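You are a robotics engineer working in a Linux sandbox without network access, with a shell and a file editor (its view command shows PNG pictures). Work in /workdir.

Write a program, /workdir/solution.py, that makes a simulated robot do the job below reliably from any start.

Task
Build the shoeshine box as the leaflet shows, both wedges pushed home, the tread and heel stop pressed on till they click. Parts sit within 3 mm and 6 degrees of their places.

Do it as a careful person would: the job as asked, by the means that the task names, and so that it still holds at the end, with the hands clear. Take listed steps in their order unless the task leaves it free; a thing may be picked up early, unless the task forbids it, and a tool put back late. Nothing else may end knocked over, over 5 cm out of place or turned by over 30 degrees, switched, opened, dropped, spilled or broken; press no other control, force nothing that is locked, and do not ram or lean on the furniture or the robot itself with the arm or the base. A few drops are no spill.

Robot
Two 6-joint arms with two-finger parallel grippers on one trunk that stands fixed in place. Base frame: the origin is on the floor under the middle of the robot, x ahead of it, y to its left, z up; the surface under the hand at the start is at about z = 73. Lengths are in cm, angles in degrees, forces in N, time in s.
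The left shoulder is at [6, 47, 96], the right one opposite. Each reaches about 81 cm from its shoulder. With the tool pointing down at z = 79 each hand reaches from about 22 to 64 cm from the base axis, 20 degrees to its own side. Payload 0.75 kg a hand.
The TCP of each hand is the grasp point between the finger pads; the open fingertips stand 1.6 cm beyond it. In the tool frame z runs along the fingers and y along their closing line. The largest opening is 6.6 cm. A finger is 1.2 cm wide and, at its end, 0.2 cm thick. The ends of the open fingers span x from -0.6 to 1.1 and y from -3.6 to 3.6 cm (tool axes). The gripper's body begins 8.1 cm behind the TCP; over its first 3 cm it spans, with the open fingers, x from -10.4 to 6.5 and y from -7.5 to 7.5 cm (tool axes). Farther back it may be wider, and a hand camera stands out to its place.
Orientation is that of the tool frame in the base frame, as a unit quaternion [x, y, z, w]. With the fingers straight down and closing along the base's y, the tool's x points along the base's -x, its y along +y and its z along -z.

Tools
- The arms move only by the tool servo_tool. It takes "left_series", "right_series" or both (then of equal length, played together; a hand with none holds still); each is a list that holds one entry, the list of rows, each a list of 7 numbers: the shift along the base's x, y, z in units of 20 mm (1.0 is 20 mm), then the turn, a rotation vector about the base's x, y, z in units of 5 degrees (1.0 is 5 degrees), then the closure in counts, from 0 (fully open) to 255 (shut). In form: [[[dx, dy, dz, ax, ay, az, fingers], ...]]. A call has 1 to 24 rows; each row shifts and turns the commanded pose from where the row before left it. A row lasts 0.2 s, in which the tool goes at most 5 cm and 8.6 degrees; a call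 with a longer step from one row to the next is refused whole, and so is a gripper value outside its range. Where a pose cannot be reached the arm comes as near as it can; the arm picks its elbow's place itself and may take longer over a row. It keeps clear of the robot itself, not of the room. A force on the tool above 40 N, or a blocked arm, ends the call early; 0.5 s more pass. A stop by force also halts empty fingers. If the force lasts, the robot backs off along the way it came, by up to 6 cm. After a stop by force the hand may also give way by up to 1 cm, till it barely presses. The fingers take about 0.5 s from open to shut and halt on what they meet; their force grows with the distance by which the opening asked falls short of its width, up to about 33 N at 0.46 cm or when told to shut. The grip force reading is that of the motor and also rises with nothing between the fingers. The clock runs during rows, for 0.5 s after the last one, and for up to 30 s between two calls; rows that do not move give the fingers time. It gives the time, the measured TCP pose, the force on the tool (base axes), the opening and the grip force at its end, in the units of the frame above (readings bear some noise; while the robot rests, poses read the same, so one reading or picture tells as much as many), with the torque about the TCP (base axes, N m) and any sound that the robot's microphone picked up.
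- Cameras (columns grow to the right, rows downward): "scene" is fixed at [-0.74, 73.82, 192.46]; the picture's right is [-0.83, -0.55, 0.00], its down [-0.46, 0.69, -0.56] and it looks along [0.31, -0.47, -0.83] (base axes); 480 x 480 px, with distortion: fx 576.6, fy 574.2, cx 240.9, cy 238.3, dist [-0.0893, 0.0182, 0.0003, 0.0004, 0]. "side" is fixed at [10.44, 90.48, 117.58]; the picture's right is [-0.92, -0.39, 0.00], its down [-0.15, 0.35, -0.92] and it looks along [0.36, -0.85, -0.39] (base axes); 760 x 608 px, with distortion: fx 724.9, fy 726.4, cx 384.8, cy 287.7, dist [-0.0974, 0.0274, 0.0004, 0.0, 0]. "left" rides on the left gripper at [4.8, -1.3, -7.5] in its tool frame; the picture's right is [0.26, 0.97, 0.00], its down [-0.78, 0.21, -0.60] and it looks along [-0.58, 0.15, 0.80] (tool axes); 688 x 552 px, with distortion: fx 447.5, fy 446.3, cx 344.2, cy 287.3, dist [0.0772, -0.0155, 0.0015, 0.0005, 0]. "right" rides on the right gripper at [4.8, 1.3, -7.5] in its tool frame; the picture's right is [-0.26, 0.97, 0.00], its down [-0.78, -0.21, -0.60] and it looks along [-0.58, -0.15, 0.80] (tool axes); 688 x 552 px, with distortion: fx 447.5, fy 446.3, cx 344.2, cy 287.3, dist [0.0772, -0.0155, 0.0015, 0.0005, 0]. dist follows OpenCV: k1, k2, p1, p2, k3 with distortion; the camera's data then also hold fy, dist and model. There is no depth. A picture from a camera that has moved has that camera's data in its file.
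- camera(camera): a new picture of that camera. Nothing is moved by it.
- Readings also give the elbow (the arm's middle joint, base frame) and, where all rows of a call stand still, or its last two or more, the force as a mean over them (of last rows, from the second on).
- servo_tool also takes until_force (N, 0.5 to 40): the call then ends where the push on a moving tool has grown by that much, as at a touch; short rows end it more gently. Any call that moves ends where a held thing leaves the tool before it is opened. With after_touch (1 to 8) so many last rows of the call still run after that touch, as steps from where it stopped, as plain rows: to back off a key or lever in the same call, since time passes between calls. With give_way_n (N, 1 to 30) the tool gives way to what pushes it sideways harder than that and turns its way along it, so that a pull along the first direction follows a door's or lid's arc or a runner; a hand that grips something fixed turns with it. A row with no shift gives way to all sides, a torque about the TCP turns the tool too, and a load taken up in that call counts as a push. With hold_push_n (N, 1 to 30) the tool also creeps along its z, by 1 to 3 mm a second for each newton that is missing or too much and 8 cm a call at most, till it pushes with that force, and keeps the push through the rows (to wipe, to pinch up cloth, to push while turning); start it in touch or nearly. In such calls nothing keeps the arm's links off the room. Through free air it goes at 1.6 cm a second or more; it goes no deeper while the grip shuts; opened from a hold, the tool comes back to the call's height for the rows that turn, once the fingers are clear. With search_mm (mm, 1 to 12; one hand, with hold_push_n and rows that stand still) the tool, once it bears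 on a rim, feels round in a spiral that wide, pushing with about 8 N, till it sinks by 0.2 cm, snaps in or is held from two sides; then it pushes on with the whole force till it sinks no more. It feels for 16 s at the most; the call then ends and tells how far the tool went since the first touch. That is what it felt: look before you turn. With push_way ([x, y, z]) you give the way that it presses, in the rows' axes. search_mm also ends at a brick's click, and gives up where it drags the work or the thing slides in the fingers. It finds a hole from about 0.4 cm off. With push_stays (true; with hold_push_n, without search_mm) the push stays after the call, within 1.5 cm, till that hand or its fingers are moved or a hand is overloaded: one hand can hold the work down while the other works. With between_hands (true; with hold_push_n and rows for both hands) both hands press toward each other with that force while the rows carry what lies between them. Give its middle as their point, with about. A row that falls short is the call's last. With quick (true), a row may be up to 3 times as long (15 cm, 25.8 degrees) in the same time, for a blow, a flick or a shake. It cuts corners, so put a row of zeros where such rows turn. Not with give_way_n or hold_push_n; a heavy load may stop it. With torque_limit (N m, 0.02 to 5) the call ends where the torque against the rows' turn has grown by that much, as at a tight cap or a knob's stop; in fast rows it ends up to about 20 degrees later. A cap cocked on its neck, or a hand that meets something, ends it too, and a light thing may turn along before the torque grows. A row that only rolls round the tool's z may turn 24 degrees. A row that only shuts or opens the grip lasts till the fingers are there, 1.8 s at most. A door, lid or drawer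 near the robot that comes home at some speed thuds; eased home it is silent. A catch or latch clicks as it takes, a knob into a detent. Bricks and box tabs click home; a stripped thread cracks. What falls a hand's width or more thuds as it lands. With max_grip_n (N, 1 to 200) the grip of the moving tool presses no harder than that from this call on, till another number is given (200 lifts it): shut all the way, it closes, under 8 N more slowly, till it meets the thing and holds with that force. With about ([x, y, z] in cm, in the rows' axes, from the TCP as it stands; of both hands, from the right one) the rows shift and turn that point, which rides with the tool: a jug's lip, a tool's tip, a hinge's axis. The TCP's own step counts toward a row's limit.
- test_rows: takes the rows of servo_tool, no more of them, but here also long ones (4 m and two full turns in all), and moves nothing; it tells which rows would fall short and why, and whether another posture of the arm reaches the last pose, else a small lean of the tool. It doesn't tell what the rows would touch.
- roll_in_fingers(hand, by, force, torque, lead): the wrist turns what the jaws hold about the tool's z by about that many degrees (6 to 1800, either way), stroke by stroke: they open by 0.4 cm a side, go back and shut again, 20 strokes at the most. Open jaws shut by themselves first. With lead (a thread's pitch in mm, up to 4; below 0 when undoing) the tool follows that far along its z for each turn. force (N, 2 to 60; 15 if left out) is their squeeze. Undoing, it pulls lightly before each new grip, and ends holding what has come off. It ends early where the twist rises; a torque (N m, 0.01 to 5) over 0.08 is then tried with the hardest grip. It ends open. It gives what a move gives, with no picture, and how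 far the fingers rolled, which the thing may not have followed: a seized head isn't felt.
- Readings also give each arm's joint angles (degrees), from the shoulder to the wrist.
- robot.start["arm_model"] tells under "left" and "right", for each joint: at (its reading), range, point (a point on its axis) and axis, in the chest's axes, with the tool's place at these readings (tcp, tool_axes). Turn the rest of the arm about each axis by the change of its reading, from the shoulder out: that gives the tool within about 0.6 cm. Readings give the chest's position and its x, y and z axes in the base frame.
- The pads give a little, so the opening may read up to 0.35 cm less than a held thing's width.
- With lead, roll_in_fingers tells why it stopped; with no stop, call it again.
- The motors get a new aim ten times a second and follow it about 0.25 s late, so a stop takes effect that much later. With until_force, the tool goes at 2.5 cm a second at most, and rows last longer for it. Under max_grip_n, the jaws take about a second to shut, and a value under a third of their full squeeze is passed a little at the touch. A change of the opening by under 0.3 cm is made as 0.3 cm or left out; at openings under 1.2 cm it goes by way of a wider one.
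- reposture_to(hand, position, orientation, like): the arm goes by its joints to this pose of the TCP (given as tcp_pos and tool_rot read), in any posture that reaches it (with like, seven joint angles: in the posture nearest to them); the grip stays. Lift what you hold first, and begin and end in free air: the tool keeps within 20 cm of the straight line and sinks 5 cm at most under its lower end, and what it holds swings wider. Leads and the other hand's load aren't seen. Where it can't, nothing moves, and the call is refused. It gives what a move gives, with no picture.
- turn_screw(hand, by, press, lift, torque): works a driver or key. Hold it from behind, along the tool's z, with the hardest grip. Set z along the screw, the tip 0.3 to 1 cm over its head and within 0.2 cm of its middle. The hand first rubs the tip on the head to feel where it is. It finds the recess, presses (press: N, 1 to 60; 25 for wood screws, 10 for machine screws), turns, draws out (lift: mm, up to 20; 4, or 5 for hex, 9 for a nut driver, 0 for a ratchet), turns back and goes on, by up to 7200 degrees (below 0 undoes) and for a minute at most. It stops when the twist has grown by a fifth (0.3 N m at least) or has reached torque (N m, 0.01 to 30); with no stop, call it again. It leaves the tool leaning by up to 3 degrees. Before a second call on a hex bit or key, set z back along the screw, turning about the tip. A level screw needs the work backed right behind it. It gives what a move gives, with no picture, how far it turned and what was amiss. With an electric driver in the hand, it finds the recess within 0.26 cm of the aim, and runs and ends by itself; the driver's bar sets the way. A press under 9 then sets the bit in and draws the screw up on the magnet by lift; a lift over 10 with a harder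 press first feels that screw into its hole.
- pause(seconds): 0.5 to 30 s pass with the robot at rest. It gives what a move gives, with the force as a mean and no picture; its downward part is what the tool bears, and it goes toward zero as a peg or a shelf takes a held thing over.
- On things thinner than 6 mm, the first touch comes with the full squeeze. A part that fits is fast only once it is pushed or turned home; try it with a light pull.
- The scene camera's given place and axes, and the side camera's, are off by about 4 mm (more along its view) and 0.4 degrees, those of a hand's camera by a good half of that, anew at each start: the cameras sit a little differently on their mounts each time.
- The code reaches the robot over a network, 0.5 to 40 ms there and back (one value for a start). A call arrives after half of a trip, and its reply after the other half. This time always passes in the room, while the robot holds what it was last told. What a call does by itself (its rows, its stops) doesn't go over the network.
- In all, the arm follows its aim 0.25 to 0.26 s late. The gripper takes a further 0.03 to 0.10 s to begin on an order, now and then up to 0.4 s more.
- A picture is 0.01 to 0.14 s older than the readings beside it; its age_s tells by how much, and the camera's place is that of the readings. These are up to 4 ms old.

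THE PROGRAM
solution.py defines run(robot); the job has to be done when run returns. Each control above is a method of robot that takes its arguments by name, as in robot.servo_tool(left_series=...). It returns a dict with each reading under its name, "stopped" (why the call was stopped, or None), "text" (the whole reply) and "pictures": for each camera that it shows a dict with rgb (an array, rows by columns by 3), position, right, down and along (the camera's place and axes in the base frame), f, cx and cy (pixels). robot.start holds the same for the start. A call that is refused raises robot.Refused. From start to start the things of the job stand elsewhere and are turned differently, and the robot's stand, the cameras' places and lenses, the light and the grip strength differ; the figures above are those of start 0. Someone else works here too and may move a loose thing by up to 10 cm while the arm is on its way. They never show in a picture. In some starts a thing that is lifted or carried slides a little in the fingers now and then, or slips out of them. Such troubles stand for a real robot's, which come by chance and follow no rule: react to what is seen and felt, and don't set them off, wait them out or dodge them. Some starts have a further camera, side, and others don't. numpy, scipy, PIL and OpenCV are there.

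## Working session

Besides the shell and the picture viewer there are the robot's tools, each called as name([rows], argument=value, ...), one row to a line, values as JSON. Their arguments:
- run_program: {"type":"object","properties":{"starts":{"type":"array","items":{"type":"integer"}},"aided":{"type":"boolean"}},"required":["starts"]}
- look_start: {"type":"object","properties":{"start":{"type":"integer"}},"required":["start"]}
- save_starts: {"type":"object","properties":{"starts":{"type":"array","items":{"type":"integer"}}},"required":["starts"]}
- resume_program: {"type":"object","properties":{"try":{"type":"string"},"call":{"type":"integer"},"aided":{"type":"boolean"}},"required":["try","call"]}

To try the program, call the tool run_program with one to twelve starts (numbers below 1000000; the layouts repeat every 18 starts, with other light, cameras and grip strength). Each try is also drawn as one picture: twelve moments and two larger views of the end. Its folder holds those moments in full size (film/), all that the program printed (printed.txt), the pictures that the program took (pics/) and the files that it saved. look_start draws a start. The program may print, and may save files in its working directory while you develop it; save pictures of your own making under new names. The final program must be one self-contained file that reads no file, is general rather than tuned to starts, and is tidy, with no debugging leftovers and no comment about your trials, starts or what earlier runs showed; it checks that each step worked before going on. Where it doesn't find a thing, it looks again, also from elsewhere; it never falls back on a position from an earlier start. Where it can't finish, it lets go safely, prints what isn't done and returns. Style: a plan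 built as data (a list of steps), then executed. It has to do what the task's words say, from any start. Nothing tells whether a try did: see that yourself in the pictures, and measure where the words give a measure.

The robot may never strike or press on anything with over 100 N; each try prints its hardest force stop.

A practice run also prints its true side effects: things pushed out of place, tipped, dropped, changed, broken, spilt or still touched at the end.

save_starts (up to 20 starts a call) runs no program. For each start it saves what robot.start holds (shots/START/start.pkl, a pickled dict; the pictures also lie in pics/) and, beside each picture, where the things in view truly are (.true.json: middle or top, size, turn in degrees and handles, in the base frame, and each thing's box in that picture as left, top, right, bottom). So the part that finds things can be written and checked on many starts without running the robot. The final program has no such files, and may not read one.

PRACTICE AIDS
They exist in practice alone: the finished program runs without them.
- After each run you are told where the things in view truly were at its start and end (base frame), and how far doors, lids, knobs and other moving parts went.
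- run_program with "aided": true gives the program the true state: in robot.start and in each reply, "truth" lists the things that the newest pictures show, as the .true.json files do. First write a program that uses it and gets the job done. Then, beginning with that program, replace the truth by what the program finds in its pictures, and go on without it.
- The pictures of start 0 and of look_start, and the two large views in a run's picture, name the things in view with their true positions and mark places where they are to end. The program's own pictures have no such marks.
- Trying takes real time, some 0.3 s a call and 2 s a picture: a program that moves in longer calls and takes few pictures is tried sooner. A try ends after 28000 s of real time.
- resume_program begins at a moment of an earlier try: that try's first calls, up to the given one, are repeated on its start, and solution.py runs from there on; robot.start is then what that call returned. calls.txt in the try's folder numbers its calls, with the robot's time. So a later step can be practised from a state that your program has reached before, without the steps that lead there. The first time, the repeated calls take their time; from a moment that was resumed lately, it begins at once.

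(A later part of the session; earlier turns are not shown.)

run_program(starts=[74,75,76,77,78,79,80,81,82], aided=true)

```text
start 74: the program ran to its end; ended at 2772 s after 1272 calls; force stops 0; side effects: none; picture: runs/027_start74/film.png
truly, at the start (base frame, cm): box floor middle [51.0, 2.7, 73.8], turned -5.0 degrees; red side board middle [30.3, 28.4, 77.3], turned -90.0 degrees; red side board middle [35.7, 28.4, 77.3], turned -90.0 degrees; divider middle [41.1, 28.4, 77.3], turned -90.0 degrees; divider middle [46.5, 28.3, 77.3], turned -90.0 degrees; end board middle [51.9, 28.3, 83.2], turned -90.0 degrees; end board middle [57.3, 28.3, 83.2], turned -90.0 degrees; bridge board middle [29.7, -4.8, 73.7], turned -98.0 degrees; red wedge middle [44.1, -12.3, 73.8], turned -101.0 degrees; pillar middle [33.5, -39.7, 75.8], turned -6.0 degrees; red wedge middle [44.2, -26.9, 73.8], turned 144.0 degrees; pillar middle [53.2, -26.1, 75.8], turned 100.0 degrees; footrest middle [27.0, -41.8, 73.6], turned -90.0 degrees; brass heel stop middle [27.8, -20.4, 75.1], turned -96.0 degrees; rubber tread middle [22.8, -38.6, 73.9], turned -112.0 degrees; board stand middle [43.8, 28.4, 74.6], turned -90.0 degrees
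truly, at the end (base frame, cm): box floor middle [46.5, 1.6, 73.8], turned -86.0 degrees; red side board middle [40.3, 1.3, 78.2], turned 94.0 degrees; red side board middle [52.7, 2.1, 78.2], turned 94.0 degrees; divider middle [46.8, -2.2, 78.2], turned 4.0 degrees; divider middle [46.3, 5.4, 78.2], turned 4.0 degrees; end board middle [47.3, -9.8, 82.9], turned -176.0 degrees; end board middle [45.8, 13.1, 82.9], turned -176.0 degrees; bridge board middle [46.6, 1.7, 88.9], turned -86.0 degrees; red wedge middle [45.8, 13.5, 90.4], turned 94.0 degrees; pillar middle [46.9, -3.3, 91.3], turned 126.0 degrees; red wedge middle [47.4, -10.1, 90.4], turned -86.0 degrees; pillar middle [46.2, 6.7, 91.3], turned 167.0 degrees; footrest middle [46.6, 1.7, 93.6], turned 94.0 degrees; brass heel stop middle [47.1, -5.8, 94.5], turned -86.0 degrees; rubber tread middle [46.2, 6.7, 94.2], turned 95.0 degrees; timer knob middle [29.5, 48.0, 73.9], turned -40.0 degrees

start 75: the program ran to its end; ended at 2915 s after 1377 calls; force stops 0; side effects: none; picture: runs/027_start75/film.png
truly, at the start (base frame, cm): box floor middle [56.7, -2.0, 73.8], turned -91.0 degrees; red side board middle [42.9, 28.6, 77.3], turned -100.0 degrees; red side board middle [48.2, 27.7, 77.3], turned -100.0 degrees; divider middle [53.6, 26.7, 77.3], turned -100.0 degrees; divider middle [58.9, 25.8, 77.3], turned -100.0 degrees; end board middle [64.2, 24.8, 83.2], turned -100.0 degrees; end board middle [69.5, 23.9, 83.2], turned -100.0 degrees; bridge board middle [34.8, -6.7, 73.7], turned -91.0 degrees; red wedge middle [51.2, -23.2, 73.8], turned 119.0 degrees; pillar middle [44.3, -29.1, 75.8], turned 22.0 degrees; red wedge middle [43.9, -36.9, 73.8], turned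 -42.0 degrees; pillar middle [33.4, -32.4, 75.8], turned -18.0 degrees; footrest middle [36.0, -52.3, 73.6], turned -89.0 degrees; brass heel stop middle [39.3, -35.9, 73.7], turned 2.0 degrees; rubber tread middle [53.4, -14.9, 75.5], turned -7.0 degrees; board stand middle [56.2, 26.2, 74.6], turned -100.0 degrees
truly, at the end (base frame, cm): box floor middle [46.8, -1.4, 73.8], turned -91.0 degrees; red side board middle [40.6, -1.3, 78.2], turned 89.0 degrees; red side board middle [53.0, -1.5, 78.2], turned -91.0 degrees; divider middle [46.8, -5.2, 78.2], turned -1.0 degrees; divider middle [46.9, 2.4, 78.2], turned -1.0 degrees; end board middle [46.7, -12.9, 82.9], turned -1.0 degrees; end board middle [47.0, 10.1, 83.0], turned 179.0 degrees; bridge board middle [46.8, -1.3, 88.9], turned -91.0 degrees; red wedge middle [47.1, 10.5, 90.4], turned 89.0 degrees; pillar middle [47.0, 3.6, 91.3], turned 135.0 degrees; red wedge middle [46.7, -13.2, 90.4], turned -90.0 degrees; pillar middle [46.8, -6.3, 91.3], turned 87.0 degrees; footrest middle [46.9, -1.3, 93.6], turned 89.0 degrees; brass heel stop middle [46.8, -8.9, 94.5], turned -91.0 degrees; rubber tread middle [47.0, 3.7, 94.2], turned 89.0 degrees; timer knob middle [39.5, 48.0, 73.9], turned -40.0 degrees

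start 76: the program ran to its end; ended at 2990 s after 1381 calls; force stops 0; side effects: none; picture: runs/027_start76/film.png
truly, at the start (base frame, cm): box floor middle [49.9, 4.1, 73.8], turned -84.0 degrees; red side board middle [25.6, 39.5, 77.3], turned -86.0 degrees; red side board middle [31.0, 39.9, 77.3], turned -86.0 degrees; divider middle [36.4, 40.2, 77.3], turned -86.0 degrees; divider middle [41.8, 40.5, 77.3], turned -86.0 degrees; end board middle [47.2, 40.9, 83.2], turned -86.0 degrees; end board middle [52.6, 41.2, 83.2], turned -86.0 degrees; bridge board middle [26.4, 4.1, 73.7], turned -89.0 degrees; red wedge middle [35.1, 8.6, 73.8], turned 42.0 degrees; pillar middle [56.6, -14.6, 75.8], turned -64.0 degrees; red wedge middle [44.9, -41.2, 73.8], turned 54.0 degrees; pillar middle [33.2, -38.6, 75.8], turned -66.0 degrees; footrest middle [24.7, -26.3, 73.6], turned -93.0 degrees; brass heel stop middle [44.4, -15.7, 75.1], turned 73.0 degrees; rubber tread middle [44.7, -1.0, 75.5], turned -154.0 degrees; board stand middle [39.1, 40.4, 74.6], turned -86.0 degrees
truly, at the end (base frame, cm): box floor middle [42.6, 3.1, 73.8], turned -84.0 degrees; red side board middle [36.5, 2.6, 78.2], turned 96.0 degrees; red side board middle [48.9, 3.8, 78.2], turned 96.0 degrees; divider middle [43.0, -0.7, 78.2], turned -174.0 degrees; divider middle [42.3, 6.9, 78.2], turned -174.0 degrees; end board middle [41.6, 14.6, 82.9], turned -174.0 degrees; end board middle [43.8, -8.3, 82.9], turned -174.0 degrees; bridge board middle [42.7, 3.2, 88.9], turned -84.0 degrees; red wedge middle [41.5, 14.9, 90.4], turned 95.0 degrees; pillar middle [42.3, 8.1, 91.3], turned -73.0 degrees; red wedge middle [43.9, -8.6, 90.4], turned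 -83.0 degrees; pillar middle [43.2, -1.8, 91.3], turned 99.0 degrees; footrest middle [42.8, 3.2, 93.6], turned 96.0 degrees; brass heel stop middle [43.5, -4.4, 94.5], turned -84.0 degrees; rubber tread middle [42.3, 8.2, 94.2], turned 96.0 degrees; board stand middle [38.9, 40.4, 74.6], turned -86.0 degrees

start 77: the program ran to its end; ended at 3066 s after 1459 calls; force stops 0; side effects: none; picture: runs/027_start77/film.png
truly, at the start (base frame, cm): box floor middle [49.7, 2.8, 73.8], turned -110.0 degrees; red side board middle [42.1, 39.2, 77.3], turned -108.0 degrees; red side board middle [47.3, 37.5, 77.3], turned -108.0 degrees; divider middle [52.4, 35.9, 77.3], turned -108.0 degrees; divider middle [57.5, 34.2, 77.3], turned -108.0 degrees; end board middle [62.7, 32.6, 83.2], turned -108.0 degrees; end board middle [67.8, 30.9, 83.2], turned -108.0 degrees; bridge board middle [31.5, 0.5, 73.7], turned -93.0 degrees; red wedge middle [38.9, -30.3, 73.8], turned 114.0 degrees; pillar middle [63.5, -35.6, 75.8], turned -98.0 degrees; red wedge middle [38.4, -39.7, 73.8], turned -61.0 degrees; pillar middle [63.6, -26.8, 75.8], turned 156.0 degrees; footrest middle [30.9, -30.8, 73.6], turned -85.0 degrees; brass heel stop middle [34.4, -21.2, 74.1], turned 65.0 degrees; rubber tread middle [58.3, -6.7, 73.8], turned -68.0 degrees; fittings board middle [51.5, -31.0, 74.2], turned -90.0 degrees
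truly, at the end (base frame, cm): box floor middle [44.8, 1.7, 73.8], turned -88.0 degrees; red side board middle [38.7, 1.5, 78.2], turned -88.0 degrees; red side board middle [51.1, 1.9, 78.2], turned -88.0 degrees; divider middle [45.0, -2.2, 78.2], turned -178.0 degrees; divider middle [44.8, 5.4, 78.2], turned -178.0 degrees; end board middle [44.5, 13.2, 82.9], turned -178.0 degrees; end board middle [45.2, -9.8, 82.9], turned -178.0 degrees; bridge board middle [44.9, 1.7, 88.9], turned -88.0 degrees; red wedge middle [44.5, 13.5, 90.4], turned 92.0 degrees; pillar middle [45.1, -3.3, 91.3], turned -89.0 degrees; red wedge middle [45.2, -10.1, 90.4], turned -88.0 degrees; pillar middle [44.8, 6.7, 91.3], turned 154.0 degrees; footrest middle [44.9, 1.6, 93.6], turned 92.0 degrees; brass heel stop middle [45.2, -5.9, 94.5], turned 92.0 degrees; rubber tread middle [44.7, 6.6, 94.2], turned -88.0 degrees; timer knob middle [34.5, 58.0, 73.9], turned -40.0 degrees

start 78: the program ran to its end; ended at 2989 s after 1370 calls; force stops 0; side effects: none; picture: runs/027_start78/film.png
truly, at the start (base frame, cm): box floor middle [50.2, 0.6, 73.8], turned 96.0 degrees; red side board middle [34.4, 33.3, 77.3], turned -97.0 degrees; red side board middle [39.7, 32.7, 77.3], turned -97.0 degrees; divider middle [45.1, 32.1, 77.3], turned -97.0 degrees; divider middle [50.5, 31.5, 77.3], turned -97.0 degrees; end board middle [55.8, 30.9, 83.2], turned -97.0 degrees; end board middle [61.2, 30.3, 83.2], turned -97.0 degrees; bridge board middle [29.1, 1.0, 73.7], turned -79.0 degrees; red wedge middle [21.3, -35.8, 73.8], turned 93.0 degrees; pillar middle [32.4, -20.7, 75.8], turned -110.0 degrees; red wedge middle [37.9, -17.7, 73.8], turned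 -96.0 degrees; pillar middle [56.0, -30.7, 75.8], turned -164.0 degrees; footrest middle [27.1, -36.5, 73.6], turned -88.0 degrees; brass heel stop middle [46.7, -50.0, 73.7], turned -59.0 degrees; rubber tread middle [51.3, -18.6, 73.8], turned -93.0 degrees; fittings board middle [42.8, -37.7, 74.2], turned -88.0 degrees
truly, at the end (base frame, cm): box floor middle [43.7, 1.7, 73.8], turned 93.0 degrees; red side board middle [37.6, 1.4, 78.2], turned 93.0 degrees; red side board middle [49.9, 2.1, 78.2], turned -87.0 degrees; divider middle [43.5, 5.5, 78.2], turned 3.0 degrees; divider middle [44.0, -2.1, 78.2], turned 3.0 degrees; end board middle [43.1, 13.2, 82.9], turned 3.0 degrees; end board middle [44.4, -9.7, 83.0], turned -177.0 degrees; bridge board middle [43.8, 1.8, 88.9], turned -87.0 degrees; red wedge middle [44.5, -10.0, 90.4], turned -86.0 degrees; pillar middle [43.5, 6.8, 91.3], turned -41.0 degrees; red wedge middle [43.0, 13.6, 90.4], turned 94.0 degrees; pillar middle [44.1, -3.2, 91.3], turned -112.0 degrees; footrest middle [43.9, 1.9, 93.6], turned 94.0 degrees; brass heel stop middle [44.3, -5.7, 94.5], turned 93.0 degrees; rubber tread middle [43.6, 6.9, 94.2], turned -87.0 degrees; timer knob middle [29.5, 53.0, 73.9], turned -40.0 degrees

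start 79: the program ran to its end; ended at 3113 s after 1448 calls; force stops 1, the hardest at 50 N; side effects: none; picture: runs/027_start79/film.png
truly, at the start (base frame, cm): box floor middle [46.3, -1.5, 73.8], turned -101.0 degrees; red side board middle [27.4, 33.6, 77.3], turned -107.0 degrees; red side board middle [32.5, 32.0, 77.3], turned -107.0 degrees; divider middle [37.7, 30.4, 77.3], turned -107.0 degrees; divider middle [42.9, 28.8, 77.3], turned -107.0 degrees; end board middle [48.0, 27.3, 83.2], turned -107.0 degrees; end board middle [53.2, 25.7, 83.2], turned -107.0 degrees; bridge board middle [27.7, -4.0, 73.7], turned -87.0 degrees; red wedge middle [31.8, -46.7, 73.8], turned 135.0 degrees; pillar middle [31.2, -25.0, 75.8], turned 79.0 degrees; red wedge middle [29.8, -37.5, 73.8], turned -108.0 degrees; pillar middle [54.8, -22.3, 75.8], turned -68.0 degrees; footrest middle [23.7, -34.9, 73.6], turned 89.0 degrees; brass heel stop middle [43.5, -13.0, 75.4], turned -151.0 degrees; rubber tread middle [37.3, 1.4, 74.6], turned 36.0 degrees; board stand middle [40.3, 29.6, 74.6], turned -107.0 degrees
truly, at the end (base frame, cm): box floor middle [41.0, 1.9, 73.8], turned -94.0 degrees; red side board middle [34.9, 2.3, 78.2], turned 86.0 degrees; red side board middle [47.3, 1.5, 78.2], turned 86.0 degrees; divider middle [40.8, -1.9, 78.2], turned 176.0 degrees; divider middle [41.3, 5.7, 78.2], turned -4.0 degrees; end board middle [41.8, 13.4, 82.9], turned 176.0 degrees; end board middle [40.3, -9.5, 82.9], turned 176.0 degrees; bridge board middle [41.1, 1.9, 88.9], turned 86.0 degrees; red wedge middle [40.3, -9.9, 90.4], turned -93.0 degrees; pillar middle [40.7, -3.1, 91.3], turned -31.0 degrees; red wedge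 middle [41.8, 13.8, 90.4], turned 86.0 degrees; pillar middle [41.4, 6.9, 91.3], turned -79.0 degrees; footrest middle [41.1, 1.9, 93.6], turned 86.0 degrees; brass heel stop middle [40.6, -5.6, 94.5], turned -94.0 degrees; rubber tread middle [41.5, 6.9, 94.2], turned -93.0 degrees; timer knob middle [29.5, 53.0, 73.9], turned -40.0 degrees

start 80: the program ran to its end; ended at 2930 s after 1332 calls; force stops 0; side effects: none; picture: runs/027_start80/film.png
truly, at the start (base frame, cm): box floor middle [58.4, 6.8, 73.8], turned 169.0 degrees; red side board middle [33.6, 27.2, 77.3], turned -90.0 degrees; red side board middle [39.0, 27.2, 77.3], turned -90.0 degrees; divider middle [44.4, 27.2, 77.3], turned -90.0 degrees; divider middle [49.8, 27.2, 77.3], turned -90.0 degrees; end board middle [55.2, 27.2, 83.2], turned -90.0 degrees; end board middle [60.6, 27.2, 83.2], turned -90.0 degrees; bridge board middle [35.1, -9.1, 73.7], turned -82.0 degrees; red wedge middle [50.6, -21.2, 73.8], turned 55.0 degrees; pillar middle [50.9, -27.4, 75.8], turned -95.0 degrees; red wedge middle [44.9, -27.7, 73.8], turned -18.0 degrees; pillar middle [57.4, -44.6, 76.1], turned -93.0 degrees; footrest middle [32.9, -40.8, 73.6], turned -67.0 degrees; brass heel stop middle [43.8, -47.6, 75.1], turned -159.0 degrees; rubber tread middle [30.7, -39.9, 75.0], turned -70.0 degrees; board stand middle [47.1, 27.2, 74.6], turned -90.0 degrees
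truly, at the end (base frame, cm): box floor middle [42.2, -2.1, 73.8], turned -93.0 degrees; red side board middle [36.0, -1.8, 78.2], turned 87.0 degrees; red side board middle [48.4, -2.4, 78.2], turned -93.0 degrees; divider middle [42.1, -5.9, 78.2], turned -3.0 degrees; divider middle [42.4, 1.7, 78.2], turned -3.0 degrees; end board middle [41.7, -13.6, 82.9], turned 177.0 degrees; end board middle [42.8, 9.4, 82.9], turned 177.0 degrees; bridge board middle [42.3, -2.0, 88.9], turned -93.0 degrees; red wedge middle [42.9, 9.8, 90.4], turned 87.0 degrees; pillar middle [42.6, 3.0, 91.3], turned -108.0 degrees; red wedge middle [41.7, -13.9, 90.4], turned -93.0 degrees; pillar middle [42.1, -7.0, 91.3], turned -138.0 degrees; footrest middle [42.3, -1.9, 93.6], turned 88.0 degrees; brass heel stop middle [42.1, -9.5, 94.5], turned -92.0 degrees; rubber tread middle [42.5, 3.1, 94.2], turned -91.0 degrees; yellow cap middle [34.5, 56.0, 74.2], turned -90.0 degrees

start 81: the program ran to its end; ended at 2713 s after 1238 calls; force stops 0; side effects: none; picture: runs/027_start81/film.png
truly, at the start (base frame, cm): box floor middle [48.0, 9.0, 73.8], turned -103.0 degrees; red side board middle [30.5, 39.6, 77.3], turned -86.0 degrees; red side board middle [35.9, 40.0, 77.3], turned -86.0 degrees; divider middle [41.3, 40.3, 77.3], turned -86.0 degrees; divider middle [46.7, 40.7, 77.3], turned -86.0 degrees; end board middle [52.1, 41.0, 83.2], turned -86.0 degrees; end board middle [57.4, 41.4, 83.2], turned -86.0 degrees; bridge board middle [25.3, 6.0, 73.7], turned -88.0 degrees; red wedge middle [34.6, -26.1, 73.8], turned -106.0 degrees; pillar middle [35.4, -13.4, 75.8], turned 41.0 degrees; red wedge middle [34.8, -35.0, 73.8],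 turned 60.0 degrees; pillar middle [57.4, -10.0, 75.8], turned 42.0 degrees; footrest middle [27.5, -29.0, 73.6], turned -90.0 degrees; brass heel stop middle [54.7, -23.3, 75.1], turned 149.0 degrees; rubber tread middle [34.4, -5.1, 73.8], turned -1.0 degrees; board stand middle [44.0, 40.5, 74.6], turned -86.0 degrees
truly, at the end (base frame, cm): box floor middle [41.4, 3.6, 73.8], turned -87.0 degrees; red side board middle [35.2, 3.3, 78.2], turned 93.0 degrees; red side board middle [47.6, 4.0, 78.2], turned 93.0 degrees; divider middle [41.6, -0.2, 78.2], turned -177.0 degrees; divider middle [41.2, 7.4, 78.2], turned -177.0 degrees; end board middle [40.8, 15.1, 82.9], turned -177.0 degrees; end board middle [42.1, -7.8, 82.9], turned -177.0 degrees; bridge board middle [41.4, 3.6, 88.9], turned 93.0 degrees; red wedge middle [40.7, 15.5, 90.4], turned 93.0 degrees; pillar middle [41.2, 8.7, 91.3], turned -2.0 degrees; red wedge middle [42.1, -8.1, 90.4], turned -86.0 degrees; pillar middle [41.7, -1.3, 91.3], turned -2.0 degrees; footrest middle [41.5, 3.7, 93.6], turned 93.0 degrees; brass heel stop middle [41.8, -3.9, 94.5], turned -86.0 degrees; rubber tread middle [41.2, 8.7, 94.2], turned -87.0 degrees; timer knob middle [29.5, 63.0, 73.9], turned -40.0 degrees

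start 82: the program ran to its end; ended at 2596 s after 1193 calls; force stops 0; side effects: none; picture: runs/027_start82/film.png
truly, at the start (base frame, cm): box floor middle [49.5, 2.0, 73.8], turned -90.0 degrees; red side board middle [36.1, 33.0, 77.3], turned -105.0 degrees; red side board middle [41.3, 31.6, 77.3], turned -105.0 degrees; divider middle [46.5, 30.2, 77.3], turned -105.0 degrees; divider middle [51.7, 28.8, 77.3], turned -105.0 degrees; end board middle [56.9, 27.5, 83.2], turned -105.0 degrees; end board middle [62.2, 26.1, 83.2], turned -105.0 degrees; bridge board middle [30.5, -2.2, 73.7], turned -85.0 degrees; red wedge middle [39.2, -18.7, 73.8], turned 96.0 degrees; pillar middle [61.8, -11.6, 75.8], turned 95.0 degrees; red wedge middle [54.7, -17.4, 73.8], turned 165.0 degrees; pillar middle [58.1, -32.6, 76.1], turned -85.0 degrees; footrest middle [29.8, -30.5, 73.6], turned -95.0 degrees; brass heel stop middle [40.2, -23.0, 74.1], turned -72.0 degrees; rubber tread middle [30.6, -18.7, 74.8], turned 136.0 degrees; fittings board middle [52.5, -31.0, 74.2], turned -85.0 degrees
truly, at the end (base frame, cm): box floor middle [45.5, 2.4, 73.8], turned -85.0 degrees; red side board middle [39.3, 1.9, 78.2], turned 95.0 degrees; red side board middle [51.7, 2.9, 78.2], turned 95.0 degrees; divider middle [45.2, 6.2, 78.2], turned 5.0 degrees; divider middle [45.8, -1.4, 78.2], turned 5.0 degrees; end board middle [44.7, 13.9, 83.0], turned -175.0 degrees; end board middle [46.5, -9.1, 82.9], turned -176.0 degrees; bridge board middle [45.6, 2.4, 88.9], turned -86.0 degrees; red wedge middle [46.5, -9.3, 90.4], turned -86.0 degrees; pillar middle [46.0, -2.5, 91.3], turned 65.0 degrees; red wedge middle [44.7, 14.2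, 90.4], turned 95.0 degrees; pillar middle [45.2, 7.5, 91.3], turned 3.0 degrees; footrest middle [45.7, 2.5, 93.6], turned 95.0 degrees; brass heel stop middle [46.3, -5.1, 94.5], turned 94.0 degrees; rubber tread middle [45.3, 7.5, 94.2], turned -85.0 degrees; timer knob middle [34.5, 58.0, 73.9], turned -40.0 degrees
```

```bash
cd /workdir; cp -r src /tmp/src_027; cp -r src dev/src_027; bash dev/sum.sh 027 | cut -c1-220; ls runs/027_start79; grep -n -i "stop" runs/027_start79/out.txt | head
```

```text
## 027_start74
1012: put in the footrest: something is in the way of the right hand
1268 ==== checkpoint end clock 2753.8 cpu 410
rss 522 NOT DONE []
## 027_start75
1374 ==== checkpoint end clock 2902.4 cpu 422
rss 470 NOT DONE []
## 027_start76
141: lay the floor ready: the wedge is not where it was
1377 ==== checkpoint end clock 2976.0 cpu 541
rss 558 NOT DONE []
## 027_start77
588: put in the bridge: the left arm finds no way
1456 ==== checkpoint end clock 3052.3 cpu 432
rss 530 NOT DONE []
## 027_start78
69: lay the floor ready: the floor is not where it was
1191: put in the heel stop: the right arm stopped: stopped in row 4 (right hand): the held thing left the tool; the commanded pose is now the measured one
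1367 ==== checkpoint end clock 2975.0 cpu 404
rss 541 NOT DONE []
## 027_start79
1133: put in the footrest: the right arm stopped: stopped in row 3 (right hand): the force on the tool passed its limit at 50 N (the readings are from after the stop); the commanded pose is now the measured one
1445 ==== checkpoint end clock 3100.0 cpu 411
rss 559 NOT DONE []
## 027_start80
1329 ==== checkpoint end clock 2915.5 cpu 337
rss 572 NOT DONE []
## 027_start81
1235 ==== checkpoint end clock 2699.5 cpu 414
rss 524 NOT DONE []
## 027_start82
1189 ==== checkpoint end clock 2580.1 cpu 399
rss 530 NOT DONE []
calls.txt
ck0.pkl
ck1061.pkl
ck1122.pkl
ck1140.pkl
ck1193.pkl
ck1268.pkl
ck1344.pkl
ck1405.pkl
ck1445.pkl
ck164.pkl
ck229.pkl
ck295.pkl
ck388.pkl
ck447.pkl
ck511.pkl
ck56.pkl
ck595.pkl
ck695.pkl
ck789.pkl
ck912.pkl
ck958.pkl
film
film.png
log.pkl
out.txt
pics
printed.txt
solution.py
12:  56    found heel stop [0.54 0.53] [ 43.83 -12.36  75.43] [-0.    1.   -0.01]
19:  76  direct inf stop 7.58 [ 43.14 -30.94  75.41]
27: 106 move aside heel stop [ 43.83 -12.36  75.43]
28: 114    hint heel stop 0.51 [-0.14  0.01 -0.11]
29: 114    scan heel stop 0.51 [-0.14  0.01 -0.11]
30: 114    scan heel stop 0.51 [-0.14  0.01 -0.11]
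31: 114    found heel stop [0.58 0.49 0.47] [ 43.69 -12.36  75.32] [ 0.01  1.   -0.02]
32: 114  direct inf stop 5.01 [ 40.87 -19.58  73.64]
33: 114  grasp right heel stop 0.2 4.0 [-0.01  0.02 -1.  ] [-0.  0. -1.] [ 37.16  37.32  98.    -0.87  47.32 -53.48]
34: 116   fit 1 | heel stop 1 82 0.62 [ 0.02 -0.01 -0.02  0.46  0.28  1.47]
```

View /workdir/runs/027_start79/film.png

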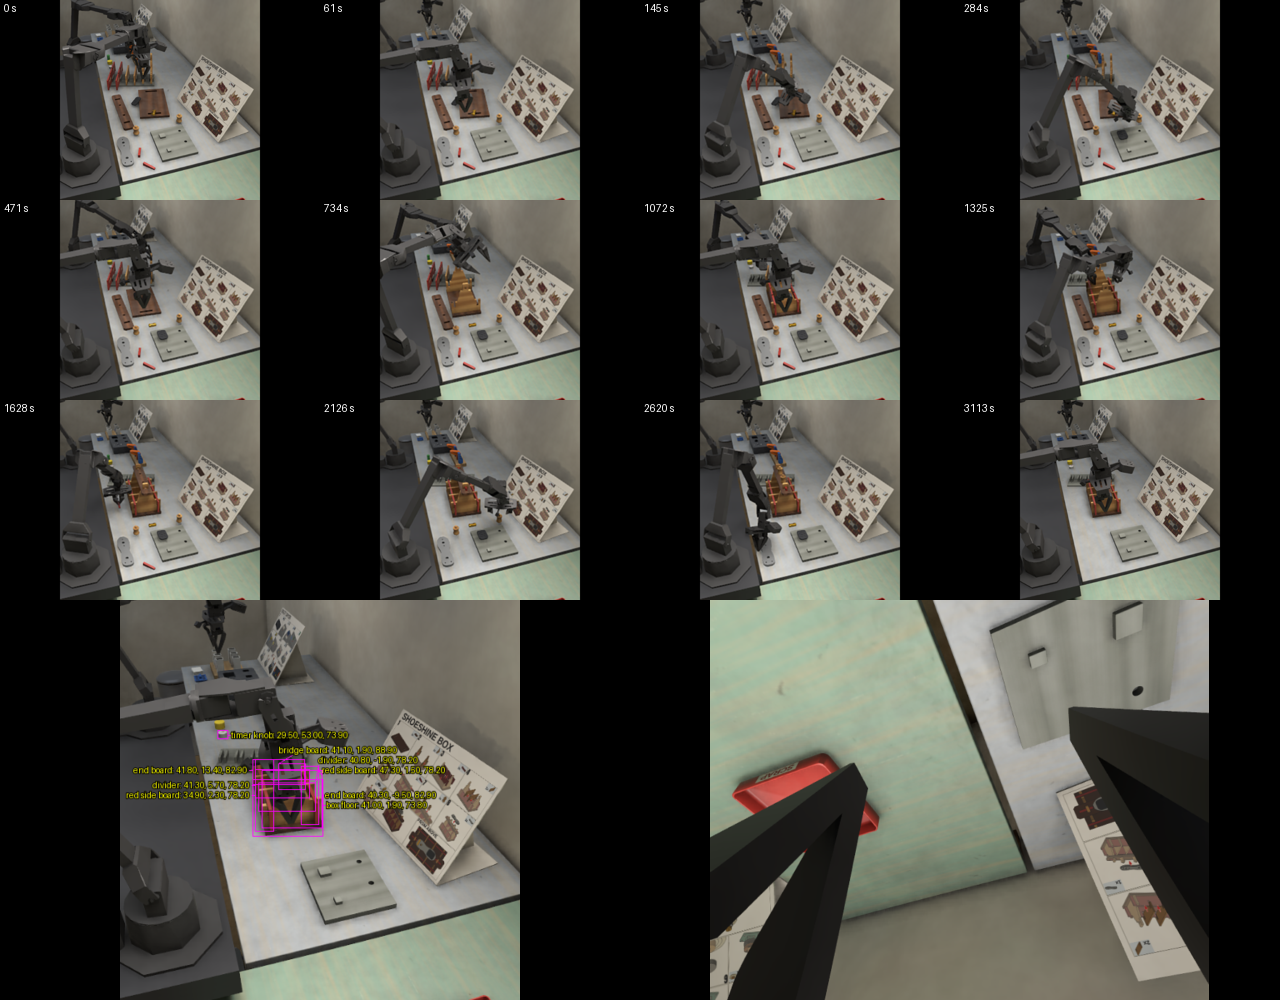

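```bash
cd /workdir; bash dev/cut.sh 027_start79 1120 1195 XXX 200; echo; bash dev/cut.sh 027_start74 975 1075 XXX 200
```

```text
1122 fit 4 | side board 11 1144 0.79 [0. -0.02 0.01 0.12 0.03 0.02] | pillar 1 327 0.60 [0.06 -0.2 -0.01 -0.33 0.03 -0.17]
1122 fit 4 | pillar 1 329 0.60 [-0. -0. -0. -0.03 0.01 -0.02]
1122 MISFIT pillar [-0.04 -0.06 0.01] [-0.32 -0.07 -0.23] 0.6
1122 ==== checkpoint put in the footrest clock 2420.1 cpu 340
1133 hint footrest 0.81 [0.01 -0.01 -0.03]
1133 direct inf stop inf False
1133 rake footrest right [1. 0. 0.] [3. 0.01 0. ]
put in the footrest: the right arm stopped: stopped in row 3 (right hand): the force on the tool passed its limit at 50 N (the readings are from after the stop); the commanded pose is now the measured
1140 ==== checkpoint put in the footrest clock 2460.8 cpu 343
1193 hint side board 0.79 [0.01 -0.04 -0.03]
1193 stock [('side board', 0.86, 472), ('side board', 0.84, 356), ('divider', 0.93, 296), ('divider', 0.94, 298), ('end board', 0.82, 293), ('end board', 0.8, 274), ('floor', 0.86, 667), ('bridge', 0.
1193 hint fittings board 0.91 [0. 0.01 0.02]
1193 hint footrest 0.85 [0.69 0.17 0.04]
1193 hint tread 0.93 [-0.02 -0.11 0.03]
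1193 hint heel stop 0.79 [0.07 0. 0.02]
1193 found heel stop [0.86 0.81] [41.07 -19.97 73.69] [-0. 1. -0.04]
1193 ==== checkpoint put in the footrest clock 2565.4 cpu 359

 976 fit 1 | tread 1 62 0.58 [-0.01 0.03 0.03 0.81 0.01 0.28]
 994 hint tread 0.8 [0.18 0.07 -0. ]
 994 grasp right footrest 5.81 4.0 [0.01 -0.61 -0.79] [-0.05 0.61 -0.79] [38.7 43.52 52.59 35.9 66.02 116.66]
 996 fit 1 | footrest 1 93 0.73 [-0.04 0.02 0.05 -0.03 0. -0.09]
1001 at grasp [0.01 0.1 0.03 0.14 0.28 0.48]
1002 closed 4.02 4.0 [-0.03 0.08 0.05 0.03 0.33 0.38]
1012 fit 3 | side board 12 1174 0.61 [-0.04 0.02 -0.01 0.01 -0.02 -0.05] | footrest 1 299 0.43 [0.02 0.04 -0.43 -3.31 0.02 0.73]
1012 fit 3 | pillar 1 148 0.47 [-0.07 -0.05 0. 0. 0. -0. ] | pillar 1 156 0.47 [0.01 0.02 0.02 0.04 0.05 -0. ] | footrest 1 360 0.69 [0.02 0.01 -0.07 -0.78 -0.27 -0.23]
1012 SLID footrest 0.43 0.74 [0.04 0.03 -0. -0.19 -0.3 -0.53]
1012 fit 3 | side board 12 1172 0.63 [0. -0. 0. 0.03 -0.02 0.01] | footrest 1 305 0.71 [0.06 -0.03 -0.02 -0.07 -0.25 -0.05]
1012 fit 3 | pillar 1 154 0.49 [0.01 -0. 0. 0.05 0.04 -0. ] | pillar 1 153 0.47 [0.01 0.01 -0. -0.01 0.08 -0. ] | footrest 1 307 0.71 [0. 0. -0. 0.01 0.02 0.02]
1012 seen 1.98 [0.29 -0.48 -0.41 0.33 -0.29 0.41]
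put in the footrest: something is in the way of the right hand
 (SlantedInsertion if kind is END else Insertion)(shop, arm, seat).run()
1016 ==== checkpoint put in the footrest clock 2223.3 cpu 352
1044 hint side board 0.71 [-0. -0.04 0.06]
1044 stock [('side board', 0.76, 279), ('side board', 0.79, 289), ('divider', 0.87, 189), ('divider', 0.91, 181), ('end board', 0.78, 159), ('end board', 0.77, 301), ('floor', 0.77, 304), ('bridge', 0
1044 hint tread 0.79 [-0.01 0.08 0.04]
1044 found tread [0.86 0.8 ] [29.12 4.87 73.78] [0.04 0.02 1. ]
1044 ==== checkpoint put in the footrest clock 2284.5 cpu 363
1051 fit 3 | side board 12 922 0.69 [0.01 0.02 -0.01 0.05 0.08 -0.23] | footrest 1 364 0.72 [0.02 -0.03 0. -0.32 0.07 0.04]
1051 fit 3 | pillar 1 177 0.55 [-0. -0.01 -0.01 0.03 0.07 -0. ] | pillar 1 120 0.46 [-0.01 -0.05 -0.02 0.03 0.04 -0. ] | footrest 1 363 0.74 [-0. 0.03 0. 0.06 0.01 0.02]
1051 seen 2.44 [0.39 -0.12 -0.08 0.39 -0.14 0.08]
1066 fit 8 | side board 12 2595 0.70 [-0.03 0.01 0.01 -0.02 0.18 0.03] | footrest 1 969 0.73 [-0. 0.06 -0.02 -0.03 -0.11 -0.09]
1066 fit 8 | pillar 1 395 0.46 [-0.02 0.01 -0.01 0.08 0.03 -0.02] | pillar 1 275 0.42 [0.01 -0.01 -0.02 -0.01 0.08 0. ] | footrest 1 967 0.73 [-0.01 0.01 -0. 0.04 0.01 0.02]
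1066 seen 1.71 [0.08 -0.02 0.01 0.08 0.04 -0.01]
1068 mouth 1.67 [0.01 0.01 0. 0.01 0.05 -0. ]
1069 pecked 0.57 [-0.02 0.05 0.01 -0.02 0.05 -0.01] [3.5, 1.7, -3.2]
1071 fit 2 | side board 12 410 0.70 [0.01 -0.05 0.03 0.1 0.06 0.03] | footrest 1 227 0.71 [0. -0.19 -0.22 -2.91 -0.32 0.15]
1071 fit 2 | pillar 1 43 0.57 [0.01 -0.01 0. -0. 0.02 -0.01] | pillar 1 34 0.38 [-0.01 -0.03 0. -0.02 0.01 0. ] | footrest 1 228 0.73 [-0. 0. -0. -0.19 -0.02 0. ]
1071 seen 0.32 [-0.09 0.1 -0.26 -0.07 0.06 0.26]
1072 pushed 0.03 [0.15 -0.02 0.04 0.15 0. -0.04] [9.8, 6.4, 0.0]
```

```bash
cd /workdir; cat src/30_motion.py; sed -n 170,330p src/40_planning.py
```

```text
# ---------------------------------------------------------------- driving the soft arms

SAG = np.array([(0.05, -0.36, 0.04, 0, -0.05, 0), (0, 1.74, 0.85, 2.3, 1.8, 0)])
FRICTION = np.array([(0.08, 0.07, 0.31, 0.08, 0.12, 0.08), (0, 0.84, 0.14, 0, 0, 0)])
STIFFNESS = np.array([1.25, 6.8, 8.0, 1.05, 2.0, 0.5])
WIDEST = 6.6
ROW_UNITS = np.array([2, 2, 2, 5, 5, 5])


class Arm:
    """What is known of one arm: its readings, the pose it was last told, and what it holds."""

    def __init__(self, side, calibration):
        self.side, self.calibration, self.nominal = side, calibration, Linkage(side)
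        self.q = self.opening = self.aim = self.held = self.grasp = self.grip = self.squeezed = None
        self.closure, self.trim, self.adrift, self.tries = 0, np.zeros(6), True, 0

    @property
    def linkage(self):
        return self.calibration[self.side]

    @property
    def tool(self):
        return self.linkage.forward(self.q)

    @property
    def slipped(self):
        return self.opening < max(self.squeezed - 0.7, self.squeezed / 2)

    @property
    def hold(self):
        """The grasp with which the part is truly held."""
        return replace(self.grip, pose=inverse(self.grasp))

    def solve(self, tool):
        return self.linkage.solve(tool)

    def read(self, reply):
        rotation = Rotation.from_quat(reply[self.side + "_tool_rot"]).as_matrix()
        self.q = self.nominal.solve(frame(rotation, reply[self.side + "_tcp_pos"]))
        joints = np.delete(reply[self.side + "_joint angles"], 2)
        if not np.abs(self.q - joints).max() < 0.3:
            self.q = joints
        self.opening = reply[self.side + "_opening"]
        if self.held:
            self.held.pose = self.tool @ self.grasp

    def aim_for(self, q, way=0.0):
        """The pose to ask for, so that joints that are going this way (-1 to 1 each) come to read q."""
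        load = -self.nominal.twists(q, carry(self.nominal.forward(q), -12 * Z))[2]
        lag = SAG[0] + SAG[1] * load - way * (FRICTION[0] + FRICTION[1] * np.abs(load)) + self.trim
        return self.nominal.forward(q - lag)

    def aim_to_push(self, tool, force):
        """The pose to ask for, so that the fingertips push with a force while the tool stands in a pose."""
        q = self.solve(tool)
        torques = np.degrees(self.linkage.twists(q, carry(tool, TIP * Z))[:3]).T @ force / 100
        return self.aim_for(q + torques / STIFFNESS, np.clip((self.solve(shifted(tool, unit(force))) - q) / 0.4, -1, 1))

    def aims_along(self, path, dwell):
        """Aims for a path of joint angles that make up for sag and friction, and then rest on its end."""
        way, aims = np.zeros(6), []
        for step, q in zip(np.diff(np.vstack([self.q, path]), axis=0), path):
            way = np.clip(way + step / 0.2, -1, 1)
            aims.append(self.aim_for(q, way))
        return aims + aims[-1:] * dwell + [self.aim_for(path[-1])]

    def rows_to(self, aims):
        rows = []
        for aim in aims:
            for pose in between(self.aim, aim, 4.8, 8.3):
                rows.append([*(twist_to(self.aim, pose) / ROW_UNITS).tolist(), self.closure])
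                self.aim = pose
        return rows


class Rig:
    """The robot's controls, with the readings kept up to date."""

    def __init__(self, robot):
        self.robot = robot
        self.calibration = {side: Linkage(side) for side in SIDES}
        self.arms = {side: Arm(side, self.calibration) for side in SIDES}
        self.reply, self.snaps = robot.start, 0
        for arm in self.arms.values():
            arm.read(robot.start)
            arm.aim = arm.aim_for(arm.q)

    def other(self, arm):
        return next(a for a in self.arms.values() if a is not arm)

    def call(self, control, **arguments):
        try:
            self.reply = getattr(self.robot, control)(**arguments)
        except self.robot.Refused as refusal:
            raise Trouble(f"{control} was refused: {refusal}") from refusal
        for arm in self.arms.values():
            arm.read(self.reply)
        self.snaps += str(self.reply.get("heard")).count("snap")
        note("  heard", self.reply["heard"]) if self.reply.get("heard") else None
        return self.reply

    def picture(self, arm):
        picture = self.robot.camera(camera=arm.side)["pictures"][arm.side]
        return View(arm.side, picture, {a.side: (a.q, a.opening) for a in self.arms.values()}, self.calibration)

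    def play(self, aims, **options):
        """Sends each arm through its aims. Returns why it was cut short, if it was."""
        series = {arm: arm.rows_to(poses) for arm, poses in aims.items()}
        count = max(map(len, series.values()))
        for arm, rows in series.items():
            rows += [[0] * 6 + [arm.closure]] * (count - len(rows))
        for first in range(0, count, 24):
            reply = self.call("servo_tool", **{f"{arm.side}_series": [rows[first:first + 24]]
                                               for arm, rows in series.items()}, **options)
            short = reply["stopped"] or next((key for key in reply if "out of reach" in key), None)
            if short:
                for arm in series:
                    arm.aim, arm.adrift = arm.nominal.forward(arm.q), True
                return short
        return None

    def anchor(self, arm):
        """Makes the pose that the arm was last told known exactly."""
        aim = arm.aim_for(arm.q)
        self.call("reposture_to", hand=arm.side, position=aim[:3, 3].tolist(),
                  orientation=Rotation.from_matrix(aim[:3, :3]).as_quat().tolist())
        arm.aim, arm.adrift = aim, False

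    def follow(self, arm, path, dwell=0):
        """Goes along a path of joint angles on which nothing should stop the arm."""
        short = self.play({arm: arm.aims_along(path, dwell)})
        if short:
            raise Trouble(f"the {arm.side} arm stopped: {short}")

    def line(self, arm, goal, step=1.0, start=None):
        """Joint angles along the straight way of the tool to a goal."""
        path = arm.solve(between(arm.tool if start is None else start, goal, step, 3 * step))
        if np.isnan(path).any():
            raise Trouble(f"the {arm.side} arm is too short")
        return path

    def slide(self, arm, goal, step=1.0):
        self.follow(arm, self.line(arm, goal, step), dwell=2)

    def settle(self, arm, goal, point=None, within=(0.1, 0.1, 0.15), step=1.0, tries=5):
        """Slides to a goal in free air, and corrects till a point that rides with the tool is where it should be."""
        local, trim = np.zeros(3) if point is None else carry(inverse(arm.tool), point), arm.trim
        misses = [0]
        for _ in range(tries):
            self.slide(arm, goal, step)
            misses.append(apart(arm.tool, goal)[0])
            if min(misses[-2:]) > 0.85:
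                arm.trim = trim
                self.slide(arm, arm.tool)
                raise Trouble(f"something is in the way of the {arm.side} hand")
            arm.trim = arm.trim + 0.45 * np.clip(arm.q - arm.solve(goal), -1, 1)
            if (np.abs(carry(arm.tool, local) - carry(goal, local)) < within).all():
                return

    def grip(self, arm, opening):
        closure = int(np.clip(round(255 * (1 - opening / WIDEST)), 0, 255))
        if closure != arm.closure:
            arm.closure = closure
            self.play({arm: [arm.aim] * 2})
    """A path that runs through joint angles in short steps."""
    pieces = []
    for start, end in zip(stops, stops[1:]):
        far = apart(*arm.linkage.forward(np.array([start, end])))[0]
        pieces.append(np.linspace(start, end, int(max(np.abs(end - start).max() / 4.5, far / 2.2) / pace) + 2)[1:])
    return np.vstack(pieces)


def way_out(arm, q, gaps, random):
    """Postures that lead from a cramped one up into the open, each step where there is most room."""
    stops = [q]
    while len(stops) < 16 and gaps(stops[-1][None]).min() < 2.5:
        tool = arm.linkage.forward(stops[-1])
        twists = random.normal((0, 0, 0.6, 0, 0, 0), (0.6, 0.6, 0.4, 1.5, 1.5, 1.5), (40, 6))
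        near = arm.solve(motions(twists, tool[:3, 3]) @ tool)
        kept = np.isfinite(strain(near))
        if not kept.any():
            break
        room = -np.log(np.exp(-gaps(near[kept])).sum(1))
        stops.append(near[kept][np.argmax(room + 0.4 * twists[kept, 2] - strain(near[kept]) / 8)])
    return stops


def route(scene, arm, goal, other):
    """A path of joint angles to the goal that keeps clear of all things and of the other arm, or None."""
    things, random = scene.but(arm.held, other.held), np.random.default_rng(0)
    load = specks(carry(arm.grasp, arm.held.kind.skin)) if arm.held else None
    opening, obstacle = max(arm.opening, WIDEST * (1 - arm.closure / 255)), bulk(other, other.q)

    inland = scene.surroundings.edge + 8 if arm.held else 0

    def gaps(path):
        return np.c_[scene.room(arm, path, opening, things, load), ball_gap(bulk(arm, path), obstacle) - 1.5]

    def risk(path):
        """The length of a path, in which steps count more where a load could fall off the table."""
        return (1 + (inland - arm.linkage.forward(path)[:, 0, 3]).clip(0)).sum()

    def over(ends):
        """The simplest way from one posture to another that gains room on leaving them."""
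        tools, end_gaps = arm.linkage.forward(ends), gaps(ends)

        def free(path):
            if not np.isfinite(strain(path[1:-1])).all() and np.isfinite(strain(ends)).all():
                return False
            far = np.linalg.norm(arm.linkage.forward(path)[:, None, :3, 3] - tools[:, :3, 3], axis=-1)
            needed = np.minimum((end_gaps - 0.3 + 0.15 * far[..., None]).min(1), 1.8)
            return all((gaps(path[k::4]) >= needed[k::4]).all() for k in range(min(4, len(path))))

        def raised(k, lift, pull):
            inward = X if tools[k, 0, 3] < inland else unit((arm.linkage.shoulder - tools[k, :3, 3]) * (1, 1, 0))
            return arm.solve(shifted(tools[k], lift * Z + pull * inward))

        ways = [[]] + [[raised(0, a, a / 3), raised(1, b, b / 3)] for a, b in
                       ((3, 3), (7, 1), (1, 7), (7, 7), (13, 2), (2, 13), (13, 7), (7, 13), (13, 13), (20, 7), (7, 20))]
        for _ in range(80):
            middle = ends.mean(0) + random.normal((0, -14, 0, 0, 0, 0), (14, 12, 14, 12, 12, 12))
            first, last = (raised(k, random.uniform(0, 12), random.uniform(0, 8)) for k in (0, 1))
            ways.append([first, middle, last])
        paths = (stepped(arm, [ends[0], *way, ends[1]]) for way in ways if np.isfinite(way).all())
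        return min(itertools.islice(filter(free, paths), 4 if arm.held else 1), key=risk, default=None)

    path = over(np.array([arm.q, goal]))
    if path is not None:
        return path
    first, last = (np.array(way_out(arm, q, gaps, random)) for q in (arm.q, goal))
    if all((gaps(stops) >= np.minimum(gaps(stops[:1]) - 0.05, 0.4)).all() for stops in (first, last)):
        path = over(np.array([first[-1], last[-1]]))
    if path is not None:
        return np.vstack([stepped(arm, [arm.q, *first], 0.5), path, stepped(arm, [last[-1], *last[::-1]], 0.5)])
    return None


def backed(tool, far=4.5, rise=1.0):
    """Where the tool stands before it takes hold, and after it has let go: back along its axis, and rising."""
    return frame(place=far * unit(rise * Z - tool[..., :3, 2])) @ tool


def hold_costs(scene, arm, choices, poses, shifts, things=None):
    """The cost of each grasp on a thing at each pose, if the hand must also pass the shifts and back away.

    Without things, only the arm's reach counts.
    """
    tools, rises = poses[:, None] @ np.array([g.pose for g in choices]), np.array([[g.rise] for g in choices])
    stops = np.stack([tools, backed(tools, 2, rises), backed(tools, rise=rises), *(shifted(tools, s) for s in shifts)])
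    q = arm.solve(stops)
    lean, roll = np.degrees(np.arccos(np.clip(-tools[..., 2, 2], -1, 1))), np.abs(tools[..., 2, 1])
    cost = strain(q).max(0) + (lean / 40) ** 2 + np.where(roll < 0.65, 6 * roll, np.inf)
    cost[(lean > 75) | ((tools[..., 2, :3] @ LOW_SPOTS[:, :3].T - LOW_SPOTS[:, 3]).min(-1) + tools[..., 2, 3] < TABLE)] = np.inf
    for tool in scene.shunned:
        alike = np.abs((stops * tool)[..., 1:3].sum(-2)).min(-1) > 0.96
        cost += SHUNNED * (alike & (np.abs(stops - tool)[..., 3].max(-1) < 1.5)).any(0)
    if things is not None and np.isfinite(cost).any():
        open_to = np.broadcast_to([grasp.opening for grasp in choices], cost.shape)
        kept = np.isfinite(cost)
        others = [thing for thing in things if np.abs(carry(poses[0], thing.kind.middle) - thing.middle).max() > 0.01]
        gap = np.min([scene.room(arm, stop[kept], open_to[kept], things if k < 3 else others)
                      for k, stop in enumerate(q)], 0)
        cost[kept] += np.where(gap > 0.04, 12 * np.maximum(0.35 - gap, 0), np.inf) + 10 * crowding(arm, q[0][kept], open_to[kept])
    return cost


def best_poke(scene, arm, part, point, way, shift, obstacle=None):
    """The cost and the pose with which shut fingertips best come along a way to touch a part at a point, and shift it."""
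    corners = carry(frame(POKES), [(x, y, 0) for x in (-0.57, 0.57) for y in (-0.2, 0.2)])
    ahead = corners @ way
    share = np.exp((ahead - ahead.max(1, keepdims=True)) / 0.08)
    touch = (corners * share[..., None]).sum(1) / share.sum(1)[:, None] * (1, 1, 0)
    touch += (ahead.max(1) - touch @ way)[:, None] * way
    poses = frame(POKES, point - POKES @ (PAD[0], 0, TIP) - touch)
    starts, ends = shifted(poses, -1.2 * way), shifted(poses, shift)
    q = arm.solve(np.stack([backed(starts), starts, ends, backed(ends)]))
    costs = (strain(q).max(0) + 6 * (1 - POKES[..., 2] @ unit(0.7 * way - Z)) + np.abs(q[1] - arm.q).max(1) / 150
             + 4 * np.abs(POKES[..., 2, 0] * way[2]))
    order = np.argsort(costs)[:np.isfinite(costs).sum()]
    for some in np.array_split(order, len(order) // 50 + 1) if len(order) else ():
        gap = np.minimum(scene.room(arm, q[:2, some], 0.0, scene.things), scene.room(arm, q[2:, some], 0.0, scene.but(part))).min(0)
        if obstacle is not None:
            gap = np.minimum(gap, ball_gap(bulk(arm, q[:, some]), obstacle).min(0) - 1)
        if gap.max() > 0.15:
            total = costs[some] + np.where(gap > 0.15, 12 * np.maximum(0.35 - gap, 0), np.inf) + 10 * crowding(arm, q[1, some], 0.0)
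            return total.min(), poses[some[total.argmin()]]
    return np.inf, None


def vantages(scene, arm, obstacle, point, distances):
    """Postures, clear of all things, from which the arm's camera sees a point between and beyond its fingers."""
    grid = np.array(list(itertools.product(range(0, 360, 20), (12, 27, 43, 60, 78), distances, range(0, 360, 30))), float)
    sight = turn(Z, grid[:, 0]) @ turn(Y, 90 + grid[:, 1]) @ turn(Z, grid[:, 3])
    eye = frame(sight, point - grid[:, 2:3] * sight[..., 2])
    q = arm.solve(eye @ inverse(frame(turn(Y, -24), (4.8, 1.3 * arm.linkage.sign, -7.5))))
    cost = strain(q) + np.abs(q - arm.q).max(1) / 150
    q, cost = q.reshape(-1, 12, 6), np.nan_to_num(cost, nan=np.inf, posinf=np.inf).reshape(-1, 12)
    order = np.argsort(cost, 1)[:, :2]
    q, cost = np.take_along_axis(q, order[..., None], 1), np.take_along_axis(cost, order, 1)
    kept = cost < 4
    if kept.any():
        kept[kept] = ((scene.room(arm, q[kept], WIDEST, scene.things) > 2) & (crowding(arm, q[kept], WIDEST) == 0)
                      & (ball_gap(bulk(arm, q[kept]), obstacle) > 3.5))
    if kept.any():
        kept[kept] = scene.gaps(placed(arm.linkage.forward(q[kept]), specks(FINGER_SKIN * (1, 0, 1))), scene.things) > 1.5
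    kept[:, 1] &= ~kept[:, 0]
    return q[kept], cost[kept]


def telling(view, thing, things, pivot):
    """How much a view tells of a thing's pose about a pivot, as an information matrix."""
    points, ways, weight = outline(view, thing, things, 40)
    sight = points - view.eye
    pull = unit(np.cross(ways, sight)) * view.matrix[0, 0] / np.linalg.norm(sight, axis=1, keepdims=True)
    twists = np.c_[pull, np.cross(points - pivot, pull) / 6]
    weight = weight / (1 + (np.linalg.norm(points - pivot, axis=1) / 8) ** 2)
    return (twists.T * weight) @ twists / 4
```

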